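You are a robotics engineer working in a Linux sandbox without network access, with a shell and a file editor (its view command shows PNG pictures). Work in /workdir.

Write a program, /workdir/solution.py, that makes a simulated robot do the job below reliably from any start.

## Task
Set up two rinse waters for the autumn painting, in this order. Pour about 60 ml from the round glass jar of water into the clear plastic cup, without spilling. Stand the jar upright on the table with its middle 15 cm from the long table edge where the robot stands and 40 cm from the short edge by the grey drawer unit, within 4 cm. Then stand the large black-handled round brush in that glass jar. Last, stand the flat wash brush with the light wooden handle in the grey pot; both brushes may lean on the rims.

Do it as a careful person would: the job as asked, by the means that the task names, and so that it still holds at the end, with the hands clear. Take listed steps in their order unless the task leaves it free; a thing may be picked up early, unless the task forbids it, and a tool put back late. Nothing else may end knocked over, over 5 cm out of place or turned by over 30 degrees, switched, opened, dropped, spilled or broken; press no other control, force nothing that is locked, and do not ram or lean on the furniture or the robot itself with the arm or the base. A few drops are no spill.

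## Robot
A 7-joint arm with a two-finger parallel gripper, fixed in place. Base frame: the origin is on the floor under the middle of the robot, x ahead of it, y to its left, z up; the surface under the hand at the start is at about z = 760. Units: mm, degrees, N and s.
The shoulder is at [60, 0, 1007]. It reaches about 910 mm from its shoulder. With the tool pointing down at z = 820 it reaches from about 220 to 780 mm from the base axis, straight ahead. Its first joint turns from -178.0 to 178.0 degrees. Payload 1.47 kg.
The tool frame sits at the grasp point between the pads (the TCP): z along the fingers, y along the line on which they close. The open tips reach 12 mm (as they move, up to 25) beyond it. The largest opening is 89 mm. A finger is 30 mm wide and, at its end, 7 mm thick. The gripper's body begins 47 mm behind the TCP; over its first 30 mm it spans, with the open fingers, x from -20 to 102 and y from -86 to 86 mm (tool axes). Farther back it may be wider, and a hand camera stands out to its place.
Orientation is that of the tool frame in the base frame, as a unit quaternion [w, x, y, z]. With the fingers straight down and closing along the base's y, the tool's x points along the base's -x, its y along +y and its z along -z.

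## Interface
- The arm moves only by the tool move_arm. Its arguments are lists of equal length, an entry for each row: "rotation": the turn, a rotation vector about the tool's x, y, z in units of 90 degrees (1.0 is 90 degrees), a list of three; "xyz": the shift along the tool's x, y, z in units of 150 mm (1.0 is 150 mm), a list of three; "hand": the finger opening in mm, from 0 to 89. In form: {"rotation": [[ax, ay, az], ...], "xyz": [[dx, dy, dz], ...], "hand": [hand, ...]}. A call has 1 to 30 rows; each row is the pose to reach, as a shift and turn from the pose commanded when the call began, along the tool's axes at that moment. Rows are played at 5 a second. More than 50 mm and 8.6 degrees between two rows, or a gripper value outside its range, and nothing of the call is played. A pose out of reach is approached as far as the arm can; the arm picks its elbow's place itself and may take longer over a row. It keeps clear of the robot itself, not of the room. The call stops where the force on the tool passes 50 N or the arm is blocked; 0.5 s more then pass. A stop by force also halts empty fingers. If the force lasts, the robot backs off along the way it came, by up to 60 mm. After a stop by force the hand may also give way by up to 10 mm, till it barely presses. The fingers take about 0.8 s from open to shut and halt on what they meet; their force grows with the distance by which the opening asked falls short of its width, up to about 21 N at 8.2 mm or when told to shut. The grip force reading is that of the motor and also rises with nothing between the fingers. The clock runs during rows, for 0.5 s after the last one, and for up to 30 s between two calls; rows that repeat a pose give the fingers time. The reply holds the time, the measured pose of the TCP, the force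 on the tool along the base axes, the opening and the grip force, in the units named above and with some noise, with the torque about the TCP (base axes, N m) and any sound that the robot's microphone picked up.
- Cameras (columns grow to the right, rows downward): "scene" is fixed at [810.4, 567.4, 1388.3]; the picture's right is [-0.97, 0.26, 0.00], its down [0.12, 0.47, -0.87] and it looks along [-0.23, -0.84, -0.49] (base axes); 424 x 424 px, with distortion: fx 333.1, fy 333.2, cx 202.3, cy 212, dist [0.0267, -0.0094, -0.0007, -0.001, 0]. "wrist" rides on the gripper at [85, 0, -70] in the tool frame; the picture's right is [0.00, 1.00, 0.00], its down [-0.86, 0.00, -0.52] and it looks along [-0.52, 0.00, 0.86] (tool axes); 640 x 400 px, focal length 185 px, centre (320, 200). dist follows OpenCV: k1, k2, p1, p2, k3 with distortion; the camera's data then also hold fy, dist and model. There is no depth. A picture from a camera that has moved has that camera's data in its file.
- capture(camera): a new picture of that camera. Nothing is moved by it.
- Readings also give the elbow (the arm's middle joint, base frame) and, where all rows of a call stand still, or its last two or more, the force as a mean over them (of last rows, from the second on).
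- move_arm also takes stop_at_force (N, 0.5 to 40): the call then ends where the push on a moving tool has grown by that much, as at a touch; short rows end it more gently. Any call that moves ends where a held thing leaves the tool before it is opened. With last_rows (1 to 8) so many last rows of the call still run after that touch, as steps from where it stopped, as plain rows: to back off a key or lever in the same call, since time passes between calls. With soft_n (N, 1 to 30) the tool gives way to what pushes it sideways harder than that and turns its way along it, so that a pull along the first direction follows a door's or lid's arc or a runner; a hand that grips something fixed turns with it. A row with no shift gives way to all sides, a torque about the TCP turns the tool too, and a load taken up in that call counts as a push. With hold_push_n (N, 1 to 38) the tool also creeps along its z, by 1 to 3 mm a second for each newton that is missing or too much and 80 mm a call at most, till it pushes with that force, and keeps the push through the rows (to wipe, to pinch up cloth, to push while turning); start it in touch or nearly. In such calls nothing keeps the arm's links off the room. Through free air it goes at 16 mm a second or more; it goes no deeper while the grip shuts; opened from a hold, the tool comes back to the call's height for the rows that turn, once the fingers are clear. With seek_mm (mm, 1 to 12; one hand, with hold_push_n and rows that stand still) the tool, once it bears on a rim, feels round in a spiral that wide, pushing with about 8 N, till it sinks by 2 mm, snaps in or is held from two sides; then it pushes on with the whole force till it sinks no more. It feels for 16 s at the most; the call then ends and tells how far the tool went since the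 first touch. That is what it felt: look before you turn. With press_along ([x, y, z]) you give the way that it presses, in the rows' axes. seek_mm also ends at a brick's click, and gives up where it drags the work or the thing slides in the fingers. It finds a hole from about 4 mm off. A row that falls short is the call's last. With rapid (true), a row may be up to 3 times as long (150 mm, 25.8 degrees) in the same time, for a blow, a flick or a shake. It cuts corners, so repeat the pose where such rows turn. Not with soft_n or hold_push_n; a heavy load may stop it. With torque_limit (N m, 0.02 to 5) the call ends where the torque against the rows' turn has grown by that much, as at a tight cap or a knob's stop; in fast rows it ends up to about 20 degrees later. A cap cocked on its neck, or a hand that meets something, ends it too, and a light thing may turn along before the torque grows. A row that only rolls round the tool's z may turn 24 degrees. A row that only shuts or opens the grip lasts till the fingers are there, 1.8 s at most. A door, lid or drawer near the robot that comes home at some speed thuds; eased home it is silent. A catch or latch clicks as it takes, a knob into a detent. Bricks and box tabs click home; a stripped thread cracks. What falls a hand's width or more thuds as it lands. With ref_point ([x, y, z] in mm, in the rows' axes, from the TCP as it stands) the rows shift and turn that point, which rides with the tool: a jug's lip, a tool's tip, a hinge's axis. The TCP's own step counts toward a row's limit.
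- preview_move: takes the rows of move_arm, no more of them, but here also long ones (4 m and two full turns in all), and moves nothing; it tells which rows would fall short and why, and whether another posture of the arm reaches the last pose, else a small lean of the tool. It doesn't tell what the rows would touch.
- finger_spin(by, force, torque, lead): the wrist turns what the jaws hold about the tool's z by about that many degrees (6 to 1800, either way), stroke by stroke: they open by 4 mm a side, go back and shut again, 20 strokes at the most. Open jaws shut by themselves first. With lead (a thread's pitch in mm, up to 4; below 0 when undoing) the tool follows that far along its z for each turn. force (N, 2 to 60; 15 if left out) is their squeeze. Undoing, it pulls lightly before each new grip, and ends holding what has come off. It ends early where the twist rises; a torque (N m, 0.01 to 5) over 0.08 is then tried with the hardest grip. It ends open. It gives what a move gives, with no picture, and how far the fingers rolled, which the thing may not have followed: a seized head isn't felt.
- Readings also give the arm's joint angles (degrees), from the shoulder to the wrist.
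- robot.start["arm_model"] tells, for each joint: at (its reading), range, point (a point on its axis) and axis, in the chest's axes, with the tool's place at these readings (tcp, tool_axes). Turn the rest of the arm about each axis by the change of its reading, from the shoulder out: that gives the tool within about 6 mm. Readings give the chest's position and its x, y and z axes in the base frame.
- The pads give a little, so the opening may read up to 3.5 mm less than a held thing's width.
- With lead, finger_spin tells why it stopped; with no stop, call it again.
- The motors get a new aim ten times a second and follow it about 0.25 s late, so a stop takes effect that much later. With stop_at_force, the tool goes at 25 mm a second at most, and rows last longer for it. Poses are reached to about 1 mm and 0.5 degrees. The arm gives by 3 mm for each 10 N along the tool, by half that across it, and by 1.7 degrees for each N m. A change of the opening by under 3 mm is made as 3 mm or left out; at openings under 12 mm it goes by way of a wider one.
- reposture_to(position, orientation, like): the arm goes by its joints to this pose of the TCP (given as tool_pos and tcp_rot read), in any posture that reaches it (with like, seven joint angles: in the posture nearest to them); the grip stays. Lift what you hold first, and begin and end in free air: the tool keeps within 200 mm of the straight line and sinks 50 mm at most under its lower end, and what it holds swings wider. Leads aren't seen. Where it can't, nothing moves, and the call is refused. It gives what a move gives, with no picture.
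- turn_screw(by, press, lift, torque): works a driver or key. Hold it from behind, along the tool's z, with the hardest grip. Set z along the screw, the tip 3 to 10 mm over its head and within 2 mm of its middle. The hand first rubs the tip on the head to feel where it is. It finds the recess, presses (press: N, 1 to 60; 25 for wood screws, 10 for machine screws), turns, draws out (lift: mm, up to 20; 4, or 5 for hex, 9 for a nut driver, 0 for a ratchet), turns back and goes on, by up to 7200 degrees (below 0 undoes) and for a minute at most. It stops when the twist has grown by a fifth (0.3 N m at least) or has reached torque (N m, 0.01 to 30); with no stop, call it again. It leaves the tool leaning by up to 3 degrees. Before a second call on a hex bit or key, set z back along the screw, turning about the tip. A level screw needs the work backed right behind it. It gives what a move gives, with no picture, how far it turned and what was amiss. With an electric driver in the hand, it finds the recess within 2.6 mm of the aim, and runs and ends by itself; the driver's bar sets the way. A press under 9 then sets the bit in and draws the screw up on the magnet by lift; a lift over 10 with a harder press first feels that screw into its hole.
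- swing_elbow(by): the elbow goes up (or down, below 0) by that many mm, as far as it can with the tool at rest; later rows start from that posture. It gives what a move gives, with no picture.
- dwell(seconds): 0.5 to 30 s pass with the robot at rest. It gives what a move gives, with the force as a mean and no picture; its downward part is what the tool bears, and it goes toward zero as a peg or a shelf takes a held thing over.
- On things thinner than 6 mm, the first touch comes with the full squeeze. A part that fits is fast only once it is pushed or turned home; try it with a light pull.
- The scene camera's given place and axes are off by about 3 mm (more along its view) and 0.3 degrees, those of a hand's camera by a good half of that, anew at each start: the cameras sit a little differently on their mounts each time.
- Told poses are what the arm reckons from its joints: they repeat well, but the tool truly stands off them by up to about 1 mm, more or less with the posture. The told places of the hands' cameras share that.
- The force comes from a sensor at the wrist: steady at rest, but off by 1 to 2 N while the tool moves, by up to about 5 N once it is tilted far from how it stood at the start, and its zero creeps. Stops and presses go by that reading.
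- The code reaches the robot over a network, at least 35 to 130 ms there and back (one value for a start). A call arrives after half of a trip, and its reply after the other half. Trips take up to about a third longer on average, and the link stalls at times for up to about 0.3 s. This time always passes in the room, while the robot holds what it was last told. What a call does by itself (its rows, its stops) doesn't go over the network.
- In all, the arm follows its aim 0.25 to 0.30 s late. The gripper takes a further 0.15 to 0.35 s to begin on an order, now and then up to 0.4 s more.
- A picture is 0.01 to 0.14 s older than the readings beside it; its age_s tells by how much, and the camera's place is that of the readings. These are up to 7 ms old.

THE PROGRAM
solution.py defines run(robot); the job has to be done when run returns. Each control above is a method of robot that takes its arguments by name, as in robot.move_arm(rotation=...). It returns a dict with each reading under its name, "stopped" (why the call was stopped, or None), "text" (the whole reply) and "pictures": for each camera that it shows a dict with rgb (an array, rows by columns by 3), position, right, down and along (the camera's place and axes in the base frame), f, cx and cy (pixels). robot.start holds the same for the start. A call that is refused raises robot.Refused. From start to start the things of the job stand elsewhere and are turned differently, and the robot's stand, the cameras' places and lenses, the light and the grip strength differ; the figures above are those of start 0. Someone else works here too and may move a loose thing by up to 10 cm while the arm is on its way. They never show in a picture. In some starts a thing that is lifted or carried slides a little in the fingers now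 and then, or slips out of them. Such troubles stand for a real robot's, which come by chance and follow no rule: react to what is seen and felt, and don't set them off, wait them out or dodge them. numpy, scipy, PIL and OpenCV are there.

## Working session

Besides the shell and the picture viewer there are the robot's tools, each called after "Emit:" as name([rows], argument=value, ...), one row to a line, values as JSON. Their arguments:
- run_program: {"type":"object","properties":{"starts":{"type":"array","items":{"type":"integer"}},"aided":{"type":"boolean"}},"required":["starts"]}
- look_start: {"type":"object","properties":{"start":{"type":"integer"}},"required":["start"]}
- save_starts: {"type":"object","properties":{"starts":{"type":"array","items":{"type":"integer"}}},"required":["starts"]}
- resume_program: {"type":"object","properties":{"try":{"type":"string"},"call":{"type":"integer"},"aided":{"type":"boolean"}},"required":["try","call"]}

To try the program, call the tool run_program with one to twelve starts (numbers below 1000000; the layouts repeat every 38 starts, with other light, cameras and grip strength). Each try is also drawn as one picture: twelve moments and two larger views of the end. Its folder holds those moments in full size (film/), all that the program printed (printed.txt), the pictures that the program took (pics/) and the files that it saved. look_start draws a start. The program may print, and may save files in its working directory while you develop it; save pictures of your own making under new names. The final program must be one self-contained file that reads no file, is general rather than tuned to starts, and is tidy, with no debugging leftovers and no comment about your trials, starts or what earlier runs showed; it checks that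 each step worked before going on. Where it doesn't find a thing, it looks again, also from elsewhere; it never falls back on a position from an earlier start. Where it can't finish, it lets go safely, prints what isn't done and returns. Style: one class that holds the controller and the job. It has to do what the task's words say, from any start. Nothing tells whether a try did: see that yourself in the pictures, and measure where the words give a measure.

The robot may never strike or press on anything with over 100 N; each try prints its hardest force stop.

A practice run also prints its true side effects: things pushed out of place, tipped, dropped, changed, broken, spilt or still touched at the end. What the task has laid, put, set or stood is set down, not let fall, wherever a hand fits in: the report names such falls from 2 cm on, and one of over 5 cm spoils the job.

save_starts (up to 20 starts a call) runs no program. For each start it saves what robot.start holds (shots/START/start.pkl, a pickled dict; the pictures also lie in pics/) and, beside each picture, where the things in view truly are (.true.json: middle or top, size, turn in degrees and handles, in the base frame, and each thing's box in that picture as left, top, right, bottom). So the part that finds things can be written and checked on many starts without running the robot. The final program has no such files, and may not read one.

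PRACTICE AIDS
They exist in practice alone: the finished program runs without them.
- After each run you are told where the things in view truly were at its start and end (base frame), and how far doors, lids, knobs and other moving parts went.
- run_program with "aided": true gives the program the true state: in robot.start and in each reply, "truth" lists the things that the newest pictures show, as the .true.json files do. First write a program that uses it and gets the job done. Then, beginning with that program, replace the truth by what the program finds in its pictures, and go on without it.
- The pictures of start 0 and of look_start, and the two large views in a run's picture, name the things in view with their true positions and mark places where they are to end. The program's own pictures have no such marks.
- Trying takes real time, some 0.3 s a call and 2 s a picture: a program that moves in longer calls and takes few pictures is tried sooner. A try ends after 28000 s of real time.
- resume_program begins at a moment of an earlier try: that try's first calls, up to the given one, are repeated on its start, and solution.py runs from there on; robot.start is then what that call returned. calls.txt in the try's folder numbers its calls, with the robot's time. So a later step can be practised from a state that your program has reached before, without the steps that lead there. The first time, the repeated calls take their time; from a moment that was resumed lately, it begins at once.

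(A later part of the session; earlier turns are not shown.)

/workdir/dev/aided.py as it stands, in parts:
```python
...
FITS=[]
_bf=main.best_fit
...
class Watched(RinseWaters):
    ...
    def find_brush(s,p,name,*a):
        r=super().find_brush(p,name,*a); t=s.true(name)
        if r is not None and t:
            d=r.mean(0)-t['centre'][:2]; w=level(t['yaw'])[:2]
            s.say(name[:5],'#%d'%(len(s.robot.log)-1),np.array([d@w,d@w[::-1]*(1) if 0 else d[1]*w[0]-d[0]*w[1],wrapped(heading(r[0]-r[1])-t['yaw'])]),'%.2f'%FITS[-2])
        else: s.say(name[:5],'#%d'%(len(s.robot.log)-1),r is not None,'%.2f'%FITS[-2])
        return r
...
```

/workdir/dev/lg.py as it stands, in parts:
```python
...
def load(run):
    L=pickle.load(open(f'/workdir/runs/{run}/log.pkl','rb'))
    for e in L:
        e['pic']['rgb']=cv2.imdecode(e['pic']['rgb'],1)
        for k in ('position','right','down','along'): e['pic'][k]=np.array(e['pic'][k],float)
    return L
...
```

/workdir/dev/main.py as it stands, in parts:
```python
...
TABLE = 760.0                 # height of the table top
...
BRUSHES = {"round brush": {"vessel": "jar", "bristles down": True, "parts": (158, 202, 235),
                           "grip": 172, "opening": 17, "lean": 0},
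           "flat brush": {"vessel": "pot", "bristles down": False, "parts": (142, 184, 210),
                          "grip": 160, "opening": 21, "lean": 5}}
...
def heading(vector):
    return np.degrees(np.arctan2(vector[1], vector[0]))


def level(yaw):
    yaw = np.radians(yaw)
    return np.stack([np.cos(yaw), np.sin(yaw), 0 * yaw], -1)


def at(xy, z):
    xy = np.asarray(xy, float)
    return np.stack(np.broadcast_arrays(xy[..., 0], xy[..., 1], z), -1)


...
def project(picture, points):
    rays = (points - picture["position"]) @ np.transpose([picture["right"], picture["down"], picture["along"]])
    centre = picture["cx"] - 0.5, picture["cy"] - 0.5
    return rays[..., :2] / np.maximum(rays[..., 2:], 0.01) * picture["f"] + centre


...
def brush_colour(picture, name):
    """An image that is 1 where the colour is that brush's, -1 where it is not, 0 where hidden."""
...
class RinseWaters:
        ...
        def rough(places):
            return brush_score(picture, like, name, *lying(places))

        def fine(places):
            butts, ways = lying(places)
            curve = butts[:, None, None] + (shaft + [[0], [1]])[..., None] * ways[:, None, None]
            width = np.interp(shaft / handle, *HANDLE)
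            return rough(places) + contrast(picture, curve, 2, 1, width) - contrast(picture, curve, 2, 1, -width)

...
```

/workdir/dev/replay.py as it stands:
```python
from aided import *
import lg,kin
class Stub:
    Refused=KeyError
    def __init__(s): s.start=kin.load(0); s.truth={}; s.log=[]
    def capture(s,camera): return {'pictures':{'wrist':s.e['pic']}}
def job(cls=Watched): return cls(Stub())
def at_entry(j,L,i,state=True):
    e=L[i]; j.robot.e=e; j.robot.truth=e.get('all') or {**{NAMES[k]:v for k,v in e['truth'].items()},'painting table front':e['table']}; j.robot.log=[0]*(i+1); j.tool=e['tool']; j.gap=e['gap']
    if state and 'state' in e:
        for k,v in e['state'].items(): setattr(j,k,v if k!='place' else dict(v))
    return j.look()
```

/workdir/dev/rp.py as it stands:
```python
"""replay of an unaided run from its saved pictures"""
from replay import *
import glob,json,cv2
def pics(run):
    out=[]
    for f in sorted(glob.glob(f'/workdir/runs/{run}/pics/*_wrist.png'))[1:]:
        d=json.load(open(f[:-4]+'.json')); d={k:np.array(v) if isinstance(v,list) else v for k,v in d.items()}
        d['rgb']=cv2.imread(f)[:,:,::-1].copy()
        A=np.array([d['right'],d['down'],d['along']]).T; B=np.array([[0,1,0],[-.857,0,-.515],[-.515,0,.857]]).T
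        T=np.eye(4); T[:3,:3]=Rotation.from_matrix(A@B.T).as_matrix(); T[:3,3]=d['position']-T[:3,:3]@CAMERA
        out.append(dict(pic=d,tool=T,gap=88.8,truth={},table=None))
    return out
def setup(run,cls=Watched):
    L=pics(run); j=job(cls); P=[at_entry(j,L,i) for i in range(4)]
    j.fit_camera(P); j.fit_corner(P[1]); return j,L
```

View /workdir/runs/018_start4025/film.png

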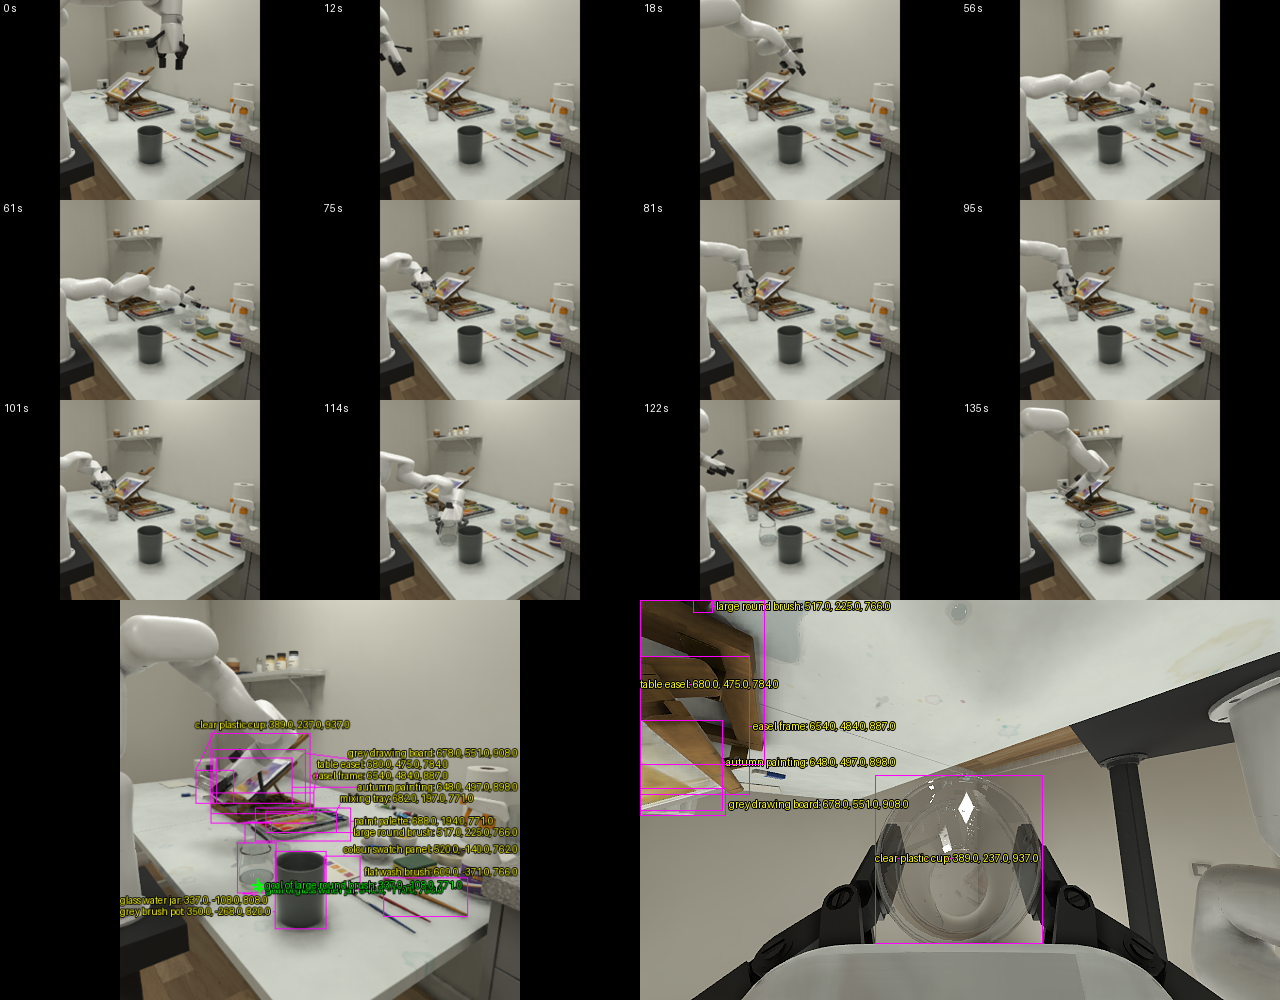

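```bash
cd /workdir/dev; cat > t27.py <<'E'
from rp import *
j,L=setup('022_start99280'); ims=[]
RES=[]
def bf2(*a):
    r=aided._bf(*a); RES.append((r,a[0])); FITS.append(r[1]); return r
import aided
main.best_fit=bf2
ends=np.array([[483.5,113.5],[453,-119.5]])
for i in (21,24,27):
    L[i]['gap']=17; p=at_entry(j,L,i)
    yaws = heading(ends[0] - ends[1]) + np.arange(-20, 21, 2)
    s=j.find_brush(p,'round brush',ends.mean(0),150,yaws)
    (a,fa),rough=RES[-2]; (b,fb),fine=RES[-1]; t=np.r_[ends[1]+.7*158*level(82.5)[:2],82.5]
    print(a,b,t,np.round([rough(x[None])[0] for x in (a,b,t)],2).tolist(),np.round([fine(x[None])[0] for x in (a,b,t)],2).tolist(),p['position'])
    im=cv2.resize(p['rgb'][:,:,::-1].copy(),None,fx=3,fy=3,interpolation=cv2.INTER_CUBIC); lk=cv2.resize(brush_colour(p,'round brush'),None,fx=3,fy=3)
    for x,col in ((a,(255,0,0)),(b,(0,0,255)),(t,(0,255,0))):
        w=level(x[2]); butt=at(x[:2],TABLE+5)-.7*158*w
        for q in project(p,butt+np.array([0,40,80,120,158,202,235])[:,None]*w)*3+1: cv2.circle(im,tuple(q.round().astype(int)),3,col,-1)
    ims+=[im[:900,840:1080],np.dstack([(lk*127+127).astype(np.uint8)]*3)[:900,840:1080]]
cv2.imwrite('/workdir/m.png',np.hstack(ims))
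E
python3 t27.py
```

```text
cam [ 1.  -0.1 -1.1] 0.70; round #21 False 0.76; [465.2  -8.   82.4] [467.7  -9.8  82.1] [467.4  -9.8  82.5] [0.7599999904632568, 0.5799999833106995, 0.5699999928474426] [0.6000000238418579, 1.8700000047683716, 1.850000023841858] [464.7 -31.3 886.7]
round #24 False 0.76; [470.9  -9.1  82.3] [468.1  -4.9  82.1] [467.4  -9.8  82.5] [0.7599999904632568, 0.550000011920929, 0.5600000023841858] [0.7400000095367432, 1.899999976158142, 1.8600000143051147] [463.6 -33.9 886.7]
round #27 False 0.75; [470.7  -9.7  81.8] [468.3  -5.   82.2] [467.4  -9.8  82.5] [0.75, 0.6100000143051147, 0.5699999928474426] [0.7200000286102295, 1.9500000476837158, 1.8600000143051147] [464.9 -33.8 887.1]
```

View /workdir/m.png

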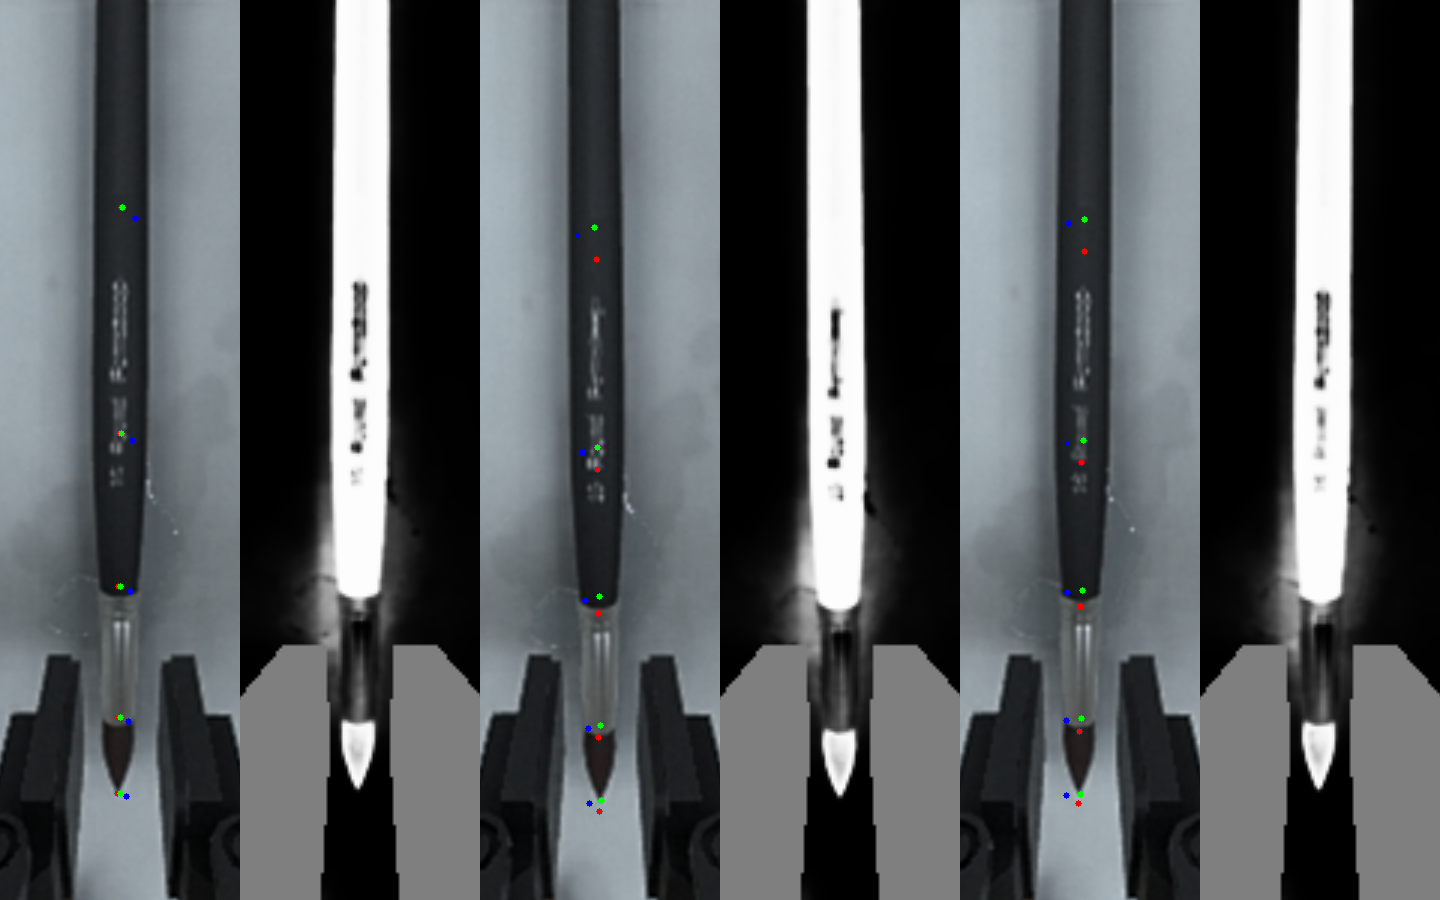

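```bash
cd /workdir/dev; cat > t28.py <<'E'
from rp import *
import aided,os
RES=[]
def bf2(*a):
    r=aided._bf(*a); RES.append((r,a[0])); FITS.append(r[1]); return r
main.best_fit=bf2
j=job(RinseWaters); R=[]
for d in sorted(glob.glob('/workdir/runs/01[679]_*')):
    L=lg.load(os.path.basename(d))
    for i,e in enumerate(L):
        if e['tag'][1] not in('view','take_brush'): continue
        close=e['tag'][1]=='take_brush'
        if not close and i%2: continue
        p=at_entry(j,L,i); c=(p['position']+p['along']*(800-p['position'][2])/p['along'][2])[:2]+(60,0)
        for name in BRUSHES:
            t=e['truth'].get(name)
            if close:
                if not t or t['centre'][2]>770 or np.linalg.norm(t['centre'][:2]-j.tool[:2,3])>170: continue
                c=np.array(t['centre'][:2]); y=heading(j.tool[:3,0]); yaws=np.r_[y+np.arange(-20,21,2),y+180+np.arange(-20,21,2)]
            RES.clear(); j.find_brush(p,name,c,150 if close else 330,yaws if close else range(0,360,4))
            if len(RES)<2: continue
            (a,fa),rough=RES[-2]; (b,fb),fine=RES[-1]
            h,_,n=BRUSHES[name]['parts']; mid=b[:2]+(n/2-.7*h)*level(b[2])[:2]
            err=np.linalg.norm(mid-t['centre'][:2]) if t else 999
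            R.append((name[0]=='r',close,err,fa,rough(b[None])[0],fb,t['centre'][2] if t else 0))
pickle.dump(np.array(R),open('/tmp/br.pkl','wb'))
E
timeout 575 python3 t28.py; python3 - <<'E'
import pickle,numpy as np
np.set_printoptions(precision=2,suppress=True,linewidth=150)
R=pickle.load(open('/tmp/br.pkl','rb'))
for r in (1,0):
    for c in (0,1):
        S=R[(R[:,0]==r)&(R[:,1]==c)]; g=S[S[:,2]<15]; b=S[S[:,2]>=15]
        print('round' if r else 'flat','close' if c else 'far',len(g),len(b)); print(' good worst',g[np.argsort(g[:,4])[:4],2:].round(2).tolist()); print(' bad best',b[np.argsort(-b[:,4])[:7],2:].round(2).tolist())
E
```

```text
round far 28 24
 good worst [[6.07, 0.63, 0.63, 1.83, 766.0], [8.22, 0.63, 0.63, 1.84, 766.0], [6.97, 0.63, 0.63, 2.29, 865.0], [12.79, 0.64, 0.63, 1.82, 766.0]]
 bad best [[18.89, 0.84, 0.82, 2.75, 865.0], [53.44, 0.71, 0.7, 2.21, 866.0], [136.74, 0.71, 0.69, 1.96, 865.0], [81.25, 0.62, 0.61, 2.1, 865.0], [71.17, 0.66, 0.58, 2.18, 865.0], [139.36, 0.61, 0.55, 1.38, 865.0], [480.75, 0.52, 0.53, 1.55, 766.0]]
round close 31 1
 good worst [[1.98, 0.7, 0.66, 1.5, 766.0], [2.56, 0.75, 0.71, 2.54, 766.0], [0.61, 0.74, 0.73, 2.65, 766.0], [0.77, 0.77, 0.74, 1.88, 766.0]]
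 bad best [[29.65, 0.74, 0.67, 1.6, 766.0]]
flat far 25 27
 good worst [[2.4, 0.84, 0.84, 2.51, 766.0], [2.51, 0.85, 0.84, 2.56, 766.0], [1.01, 0.85, 0.84, 2.59, 766.0], [2.42, 0.89, 0.86, 2.2, 766.0]]
 bad best [[62.63, 0.87, 0.86, 2.48, 766.0], [59.04, 0.86, 0.85, 2.48, 766.0], [95.1, 0.65, 0.62, 1.76, 856.0], [683.29, 0.6, 0.59, 1.72, 766.0], [647.55, 0.56, 0.56, 1.68, 766.0], [713.19, 0.57, 0.56, 1.7, 766.0], [804.45, 0.55, 0.52, 1.73, 766.0]]
flat close 29 1
 good worst [[2.46, 0.8, 0.75, 1.9, 766.0], [3.38, 0.82, 0.76, 1.88, 766.0], [4.27, 0.84, 0.76, 2.05, 766.0], [2.42, 0.81, 0.77, 1.91, 766.0]]
 bad best [[67.11, 0.85, 0.83, 1.8, 766.0]]
```

```bash
cd /workdir; diff dev/main.py solution.py && echo same; wc -l solution.py; sed -n 1,330p dev/main.py
```

```text
same
1316 solution.py
"""Sets up two rinse waters: pours from the jar into the cup, parks the jar, stands two brushes.

Everything is found with the hand camera, by fitting known outlines to its pictures. Moves are
tried on a model of the arm and the room before they are made. A step that does not work out
raises a RuntimeError and is then tried anew. Units: mm, degrees, ml.
"""
import cv2
import numpy as np
from scipy import optimize
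from scipy.spatial.transform import Rotation

TABLE = 760.0                 # height of the table top
PARK = (150.0, 398.0)         # the jar's place, from the long and the short table edge
DOSE = 60.0                   # to be poured
FIRST_DOSE = 42.0             # the first pour aims low; the rest is topped up by sight
OPEN, NARROW, SHUT = 89.0, 20.0, 0.0
UP = np.array([0.0, 0.0, 1.0])
AIR = TABLE + 300.0           # from this height on the hand is clear of what stands on the table
CARRY = TABLE + 235.0         # the height of the jar's rim on its way
SIDES = range(-150, 151, 15)  # headings from which the jar may be brought
UNFIT = 1000.0                # the cost of a route that can't be taken

# Vessels: height, outer radius at the rim, and the jar's outer radius over its height.
JAR_H, JAR_R = 96.0, 35.0
CUP_H, CUP_R = 96.0, 40.0
POT_H, POT_R = 120.0, 50.0
JAR_WALL = ([0, 4, 10, 20, 33, 55, 70, 83, 96], [29, 34, 38.5, 42, 43.5, 42.2, 40.3, 38, 35])
BULK = {"jar": (41, TABLE + JAR_H), "cup": (CUP_R, TABLE + CUP_H), "pot": (POT_R, TABLE + POT_H)}
LIP_AHEAD = -6.0              # the lip's place past the cup's middle: the stream carries forward
POUR_LAG = 3.7                # a brief pour needs this much more tilt than a standing one
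RUN_ON = 0.22                 # repeated at the same tilt, a brief pour gives this share again
TOP_UP_RATE = 3.9             # and this much more for each further degree

# Brushes: where handle, ferrule and bristles end (from the butt), the grip's distance from the end
# that goes into the vessel, the fingers' opening, and the hand's least lean that clears the vessel.
BRUSHES = {"round brush": {"vessel": "jar", "bristles down": True, "parts": (158, 202, 235),
                           "grip": 172, "opening": 17, "lean": 0},
           "flat brush": {"vessel": "pot", "bristles down": False, "parts": (142, 184, 210),
                          "grip": 160, "opening": 21, "lean": 5}}
HANDLE = ([0, 0.79, 1], [2.4, 5.95, 4.7])     # a handle's half width along its length
# How a brush leans in a vessel: the floor's height, the foot's distance from the middle, the lean.
SEATS = {"jar": (9.0, 22.0, 27.5), "pot": (13.0, 34.0, 33.0)}

# Table places are given from the corner by the drawer unit: across the table, along it.
SEARCH = {"jar": [(660, 560), (680, 740), (640, 380), (330, 560), (170, 400)],
          "cup": [(150, 650), (200, 800), (200, 480), (450, 560)],
          "pot": [(170, 200), (220, 350), (400, 200)],
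          "round brush": [(300, 700), (220, 520), (480, 660), (220, 850), (220, 250)],
          "flat brush": [(330, 170), (200, 300), (460, 260), (200, 100), (220, 560)]}
# Keep-out boxes of the room: (from, to) across the table, along it and in height.
ROOM = np.array([
    (0, 950, 0, 1900, 0, 760), (345, 660, 595, 805, 0, 780),              # table, palette
    (465, 720, 165, 290, 0, 803), (620, 700, 40, 125, 0, 825),            # sponge and tape, timer
    (485, 575, 15, 135, 0, 985), (780, 950, 20, 300, 0, 1045),            # spray bottle, paper roll
    (335, 950, -900, -33, 0, 906), (935, 1100, -900, 1900, 0, 2500),      # drawer unit, wall
    (315, 665, 850, 1110, 0, 808), (690, 950, 1100, 1900, 0, 900),        # easel foot, things behind it
    (325, 390, 838, 1265, 0, 850), (390, 450, 846, 1265, 0, 892),         # ledge, sloping drawing board
    (450, 510, 846, 1265, 0, 931), (510, 570, 846, 1265, 865, 968),
    (570, 622, 846, 1265, 915, 996), (500, 740, 925, 1050, 0, 1060)], float)
DISHES = ((500, 355, 45, 803), (620, 355, 45, 803))              # table place, radius, top
COLUMNS = ((60, 0, 68, 1070), (-121, 159, 35, 2000))             # the robot's foot and pole, base frame

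# The hand in the tool frame: balls that cover it (x, y, z, radius), its camera, and the
# outline of a fully open finger as that camera sees it.
HAND = np.array([
    (0, 0, -250, 46), (0, 0, -205, 42), (0, 0, -165, 42), (0, -42, -168, 14),
    (0, 20, -125, 38), (0, -20, -125, 38), (0, 24, -92, 33), (0, -24, -92, 33),
    (0, 30, -62, 25), (0, -30, -62, 25), (-42, 0, -110, 22), (-42, 0, -90, 22),
    (90, 0, -80, 20), (58, 0, -105, 10)], float)
CAMERA = np.array([85.0, 0.0, -70.0])
FINGER = np.array([(14.2, 53.5, -23.7), (14.2, 52, 11.8), (14.2, 45, 11.5), (-14, 44.4, 11.2), (-15.7, 45, -24.5)])


# -------------------------------------------------------------------- poses

def pose(place=(0, 0, 0), yaw=0.0, tilt=0.0, roll=0.0):
    """A 4 x 4 pose whose z axis is tilted from the vertical toward the heading yaw."""
    out = np.eye(4)
    out[:3, :3] = Rotation.from_euler("ZYZ", [yaw, tilt, roll], degrees=True).as_matrix()
    out[:3, 3] = place
    return out


def pointing(place, yaw, pitch):
    """The tool pointing pitch degrees below the heading yaw, with its camera on top."""
    return pose(place, yaw, 90 + pitch, 180)


def shifted(start, by):
    out = np.array(start)
    out[..., :3, 3] += by
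    return out


def backed(tool, by):
    return shifted(tool, -by * tool[:3, 2])


def placed(frame, points):
    return np.asarray(points) @ frame[:3, :3].T + frame[:3, 3]


def between(a, b, parts):
    """Poses on the straight way from a to b (single or stacked), at the given fractions."""
    parts = np.asarray(parts, float)
    turn = Rotation.from_matrix((np.swapaxes(a[..., :3, :3], -1, -2) @ b[..., :3, :3]).reshape(-1, 3, 3))
    steps = turn.as_rotvec().reshape(a.shape[:-2] + (1, 3)) * parts[:, None]
    out = np.repeat(a[..., None, :, :], len(parts), -3)
    out[..., :3, :3] = out[..., :3, :3] @ Rotation.from_rotvec(steps.reshape(-1, 3)).as_matrix().reshape(
        steps.shape + (3,))
    out[..., :3, 3] += (b - a)[..., None, :3, 3] * parts[:, None]
    return out


def apart(a, b):
    """Distance and angle between two poses."""
    angle = Rotation.from_matrix(a[:3, :3].T @ b[:3, :3]).magnitude()
    return np.linalg.norm(a[:3, 3] - b[:3, 3]), np.degrees(angle)


def heading(vector):
    return np.degrees(np.arctan2(vector[1], vector[0]))


def level(yaw):
    yaw = np.radians(yaw)
    return np.stack([np.cos(yaw), np.sin(yaw), 0 * yaw], -1)


def at(xy, z):
    xy = np.asarray(xy, float)
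    return np.stack(np.broadcast_arrays(xy[..., 0], xy[..., 1], z), -1)


def wrapped(angle):
    return (angle + 180.0) % 360.0 - 180.0


# -------------------------------------------------------------------- vessels and water

def jar_bore(height):
    return np.interp(height, *JAR_WALL) - np.interp(height, (30, JAR_H), (2.2, 3.3))


def cup_bore(height):
    return 26.0 + 0.11 * height


def volume(bore, floor, height):
    return np.pi * np.mean(bore(np.linspace(floor, height, 60)) ** 2) * (height - floor) / 1000


def height_in_jar(amount):
    heights = np.arange(4.0, JAR_H, 2)
    return np.interp(amount, [volume(jar_bore, 4, height) for height in heights], heights)


def tilt_that_keeps(amount):
    """The jar's tilt at which that much water stays in it."""
    h, tilts = np.arange(4.5, JAR_H), np.arange(89.0, 10, -1)
    edge = jar_bore(JAR_H) - (JAR_H - h) / np.tan(np.radians(tilts))[:, None]
    x = np.clip(edge / jar_bore(h), -1, 1)
    kept = np.sum(jar_bore(h) ** 2 * (np.arccos(x) - x * np.sqrt(1 - x * x)), 1) / 1000
    return np.interp(amount, kept, tilts)


def lip_height(tilt, ahead, clear=13.0):
    """How far over the cup's rim the jar's lip must be for the jar's wall to clear that rim."""
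    h = np.linspace(0, JAR_H, 49)
    out, down = np.interp(h, *JAR_WALL) - JAR_R, JAR_H - h
    sin, cos = np.sin(np.radians(tilt)), np.cos(np.radians(tilt))
    inside = out * cos - down * sin + ahead + CUP_R + 2
    room = np.sqrt(np.maximum(clear ** 2 - np.minimum(inside, 0) ** 2, 0))
    return np.max((out * sin + down * cos + room)[inside > -clear])


# -------------------------------------------------------------------- pictures
# A curve is an array (..., 2, points, 3): its points, and points a little further along it.

def ring(radius, height, count=40):
    angle = np.linspace(0, 360, count, endpoint=False) + [[0], [0.5]]
    return np.asarray(radius)[..., None, None, None] * level(angle) + np.asarray(height)[..., None, None, None] * UP


def polyline(corners, count=10):
    corners = np.asarray(corners, float)
    parts = (np.arange(count) + 1.0) / (count + 1) + [[0], [0.001]]
    return (corners[:-1, None] + parts[:, None, :, None] * np.diff(corners, axis=0)[:, None]).reshape(2, -1, 3)


def project(picture, points):
    rays = (points - picture["position"]) @ np.transpose([picture["right"], picture["down"], picture["along"]])
    centre = picture["cx"] - 0.5, picture["cy"] - 0.5
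    return rays[..., :2] / np.maximum(rays[..., 2:], 0.01) * picture["f"] + centre


def sample(image, pixels):
    """The image's values at the pixel places; zero outside it."""
    flat = np.clip(pixels.reshape(-1, 2), -10, 5000).astype(np.float32)
    rows = np.resize(flat, (len(flat) // 1024 + 1, 1024, 2))
    values = cv2.remap(image, rows, None, cv2.INTER_LINEAR).reshape(-1, *image.shape[2:])
    return values[:len(flat)].reshape(pixels.shape[:-1] + image.shape[2:])


def beside(picture, curve, aside=0.0):
    """Pixel places that many mm to the right of a curve, and its normals there."""
    pixels = project(picture, curve)
    normal = (pixels[..., 1, :, ::-1] - pixels[..., 0, :, ::-1]) * (-1, 1)
    normal /= np.linalg.norm(normal, axis=-1, keepdims=True) + 1e-9
    depth = np.maximum((curve[..., 0, :, :] - picture["position"]) @ picture["along"], 1.0)
    return pixels[..., 0, :, :] + normal * (aside * picture["f"] / depth)[..., None], normal


def outline(picture, curve, aside=0.0):
    """How well the picture's edges follow a curve, 1 at best."""
    pixels, normal = beside(picture, curve, aside)
    seen, (x, y) = sample(picture["edges"], pixels), np.moveaxis(normal, -1, 0)
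    return np.mean(seen[..., 0] * (x * x - y * y) + 2 * seen[..., 1] * x * y, -1)


def contrast(picture, curve, channel, reach=0.8, aside=0.0):
    """How much brighter it is right of a curve than left of it, reach pixels away; 1 at best."""
    pixels, normal = beside(picture, curve, aside)
    sides = np.array([pixels + reach * normal, pixels - reach * normal])
    right, left = sample(picture["colour"], sides)[..., channel]
    return np.mean(np.tanh((right - left) / 0.35) * (sample(picture["clear"], sides).min(0) > 0.99), -1)


def develop(picture, covers):
    """Adds log colours, edge directions and the part that the covers (convex bodies) leave clear."""
    clear = np.ones(picture["rgb"].shape[:2], np.float32)
    for cover in covers:
        cv2.fillConvexPoly(clear, cv2.convexHull(project(picture, cover).round().astype(np.int32)), 0)
    colour = cv2.GaussianBlur(np.log(picture["rgb"].astype(np.float32) + 15), (0, 0), 0.7)
    dy, dx = np.gradient(colour, axis=(0, 1))
    power = np.sum(dx * dx + dy * dy, 2)
    scale = 0.6 * power + 1.2 * cv2.GaussianBlur(power, (0, 0), 2.0) + 12 * np.percentile(power, 30) + 1e-5
    edges = np.dstack([np.sum(dx * dx - dy * dy, 2), np.sum(2 * dx * dy, 2)]) / scale[..., None]
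    edges = cv2.GaussianBlur(edges.astype(np.float32), (0, 0), 0.6)
    return {**picture, "clear": clear, "colour": colour, "all edges": edges, "edges": edges * clear[..., None]}


def unmasked(picture):
    return {**picture, "clear": np.ones_like(picture["clear"]), "edges": picture["all edges"]}


def grid(*axes):
    return np.stack(np.meshgrid(*axes, indexing="ij"), -1).reshape(-1, len(axes))


def best_fit(score, candidates, step):
    """The best fit near the most promising candidates, searched in steps of that size; also its score."""
    offsets = grid(*[(-1, 0, 1)] * len(step)) * step
    for _ in range(3):
        values = np.concatenate([score(candidates[k:k + 2000]) for k in range(0, len(candidates), 2000)])
        leaders = candidates[np.argsort(-values)[:16]]
        candidates = np.unique(np.round(leaders[:, None] + offsets, 3).reshape(-1, len(step)), axis=0)
    found = optimize.minimize(lambda x: -score(x[None])[0], leaders[0], method="Nelder-Mead", options={
        "initial_simplex": leaders[0] + np.vstack([np.zeros(len(step)), np.diag(step) / 2]),
        "xatol": 0.03, "fatol": 1.0})
    return found.x, -found.fun


def vessel_tint(picture, name, spots):
    """How far the colours at the spots are from those of that vessel; 0 where they agree."""
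    radius, height, (darkest, lightest), blue = {"jar": (24, 22, (-0.55, -0.05), 0.045),
                                                 "cup": (20, 8, (-0.75, 0.0), 0.015),
                                                 "pot": (34, POT_H, (-3.0, -0.8), 0.02)}[name]
    pixels = project(picture, at(spots, TABLE)[:, None] + ring(radius, height, 11)[0])
    tones = sample(picture["colour"], pixels) - picture["white"]
    light = tones.mean(-1)
    hue = np.hypot(tones[..., 2] - tones[..., 0] - blue, 2 * (tones[..., 1] - light))
    glare = (light > 0.1) & (name != "pot")
    wrong = 2 * np.maximum(hue - 0.06, 0) + np.abs(light - np.clip(light, darkest, lightest)) * ~glare
    return np.median(wrong * (sample(picture["clear"], pixels) > 0.99), 1)


def vessel_score(picture, name, spots):
    """How much the picture looks like that vessel standing at each of the spots."""
    feet = at(spots, TABLE)[:, None, None]
    if name == "jar":
        rim, levels = feet + ring(33.7, JAR_H - 1.4), np.arange(16.0, 62, 4)
        water = outline(picture, feet[:, None] + ring(jar_bore(levels), levels, 20)).max(1)
        dark_rim = 0.4 * contrast(picture, rim, 1, 1, 1.95) - 0.6 * contrast(picture, rim, 1, 1, -1.95)
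        fit = 0.25 * outline(picture, rim, 1.95) + 0.5 * dark_rim + 0.25 * water
    elif name == "cup":
        rim = feet + ring(CUP_R, CUP_H - 1)
        fit = 0.7 * outline(picture, rim) + 0.3 * outline(picture, feet + ring(28.5, 1))
    else:
        rim = feet + ring(POT_R - 1, POT_H - 1)
        fit = outline(picture, rim)
    shown = sample(picture["clear"], project(picture, rim[:, 0])).mean(1)
    return fit / np.maximum(shown, 0.7) - vessel_tint(picture, name, spots)


def brush_colour(picture, name):
    """An image that is 1 where the colour is that brush's, -1 where it is not, 0 where hidden."""
    red, green, blue = np.moveaxis(picture["colour"] - picture["white"], -1, 0)
    if name == "round brush":
        like = np.minimum((-green - 0.7) / 0.2, (0.3 - np.abs(red - blue)) / 0.08)
    else:
        like = np.minimum((green - blue - 0.14) / 0.06, (red - green - 0.08) / 0.06)
    return (np.tanh(like) * picture["clear"]).astype(np.float32)


def brush_score(picture, like, name, butts, ways):
    """How much the picture looks like that brush running from each butt along each way."""
    handle, ferrule, _ = BRUSHES[name]["parts"]
    shaft = np.linspace(4, handle - 3, 13)
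    total = weight = 0.0
    for along, aside, share in ((shaft, 0, 0.42), (shaft[::2], 10, -0.14), (shaft[::2], -10, -0.14),
                                (np.linspace(handle + 3, ferrule - 3, 5), 0, -0.15),
                                (np.array([-3, -7, -12]), 0, -0.07), (ferrule + np.array([4, 10, 16]), 0, 0.08)):
        curve = butts[:, None, None] + (along + [[0], [1]])[..., None] * ways[:, None, None]
        pixels = beside(picture, curve, aside)[0]
        total += share * sample(like, pixels).mean(-1)
        weight += abs(share) * sample(picture["clear"], pixels).mean(-1)
    return total / (0.55 * weight + 0.45)


class RinseWaters:
    """The arm's controller and the job."""

    def __init__(self, robot):
        self.robot = robot
        self.hand = OPEN
        self.note(robot.start)
        model = robot.start["arm_model"]
        chest = np.array(robot.start["chest position"])
        self.joint_zero = np.array(model["at"])
```

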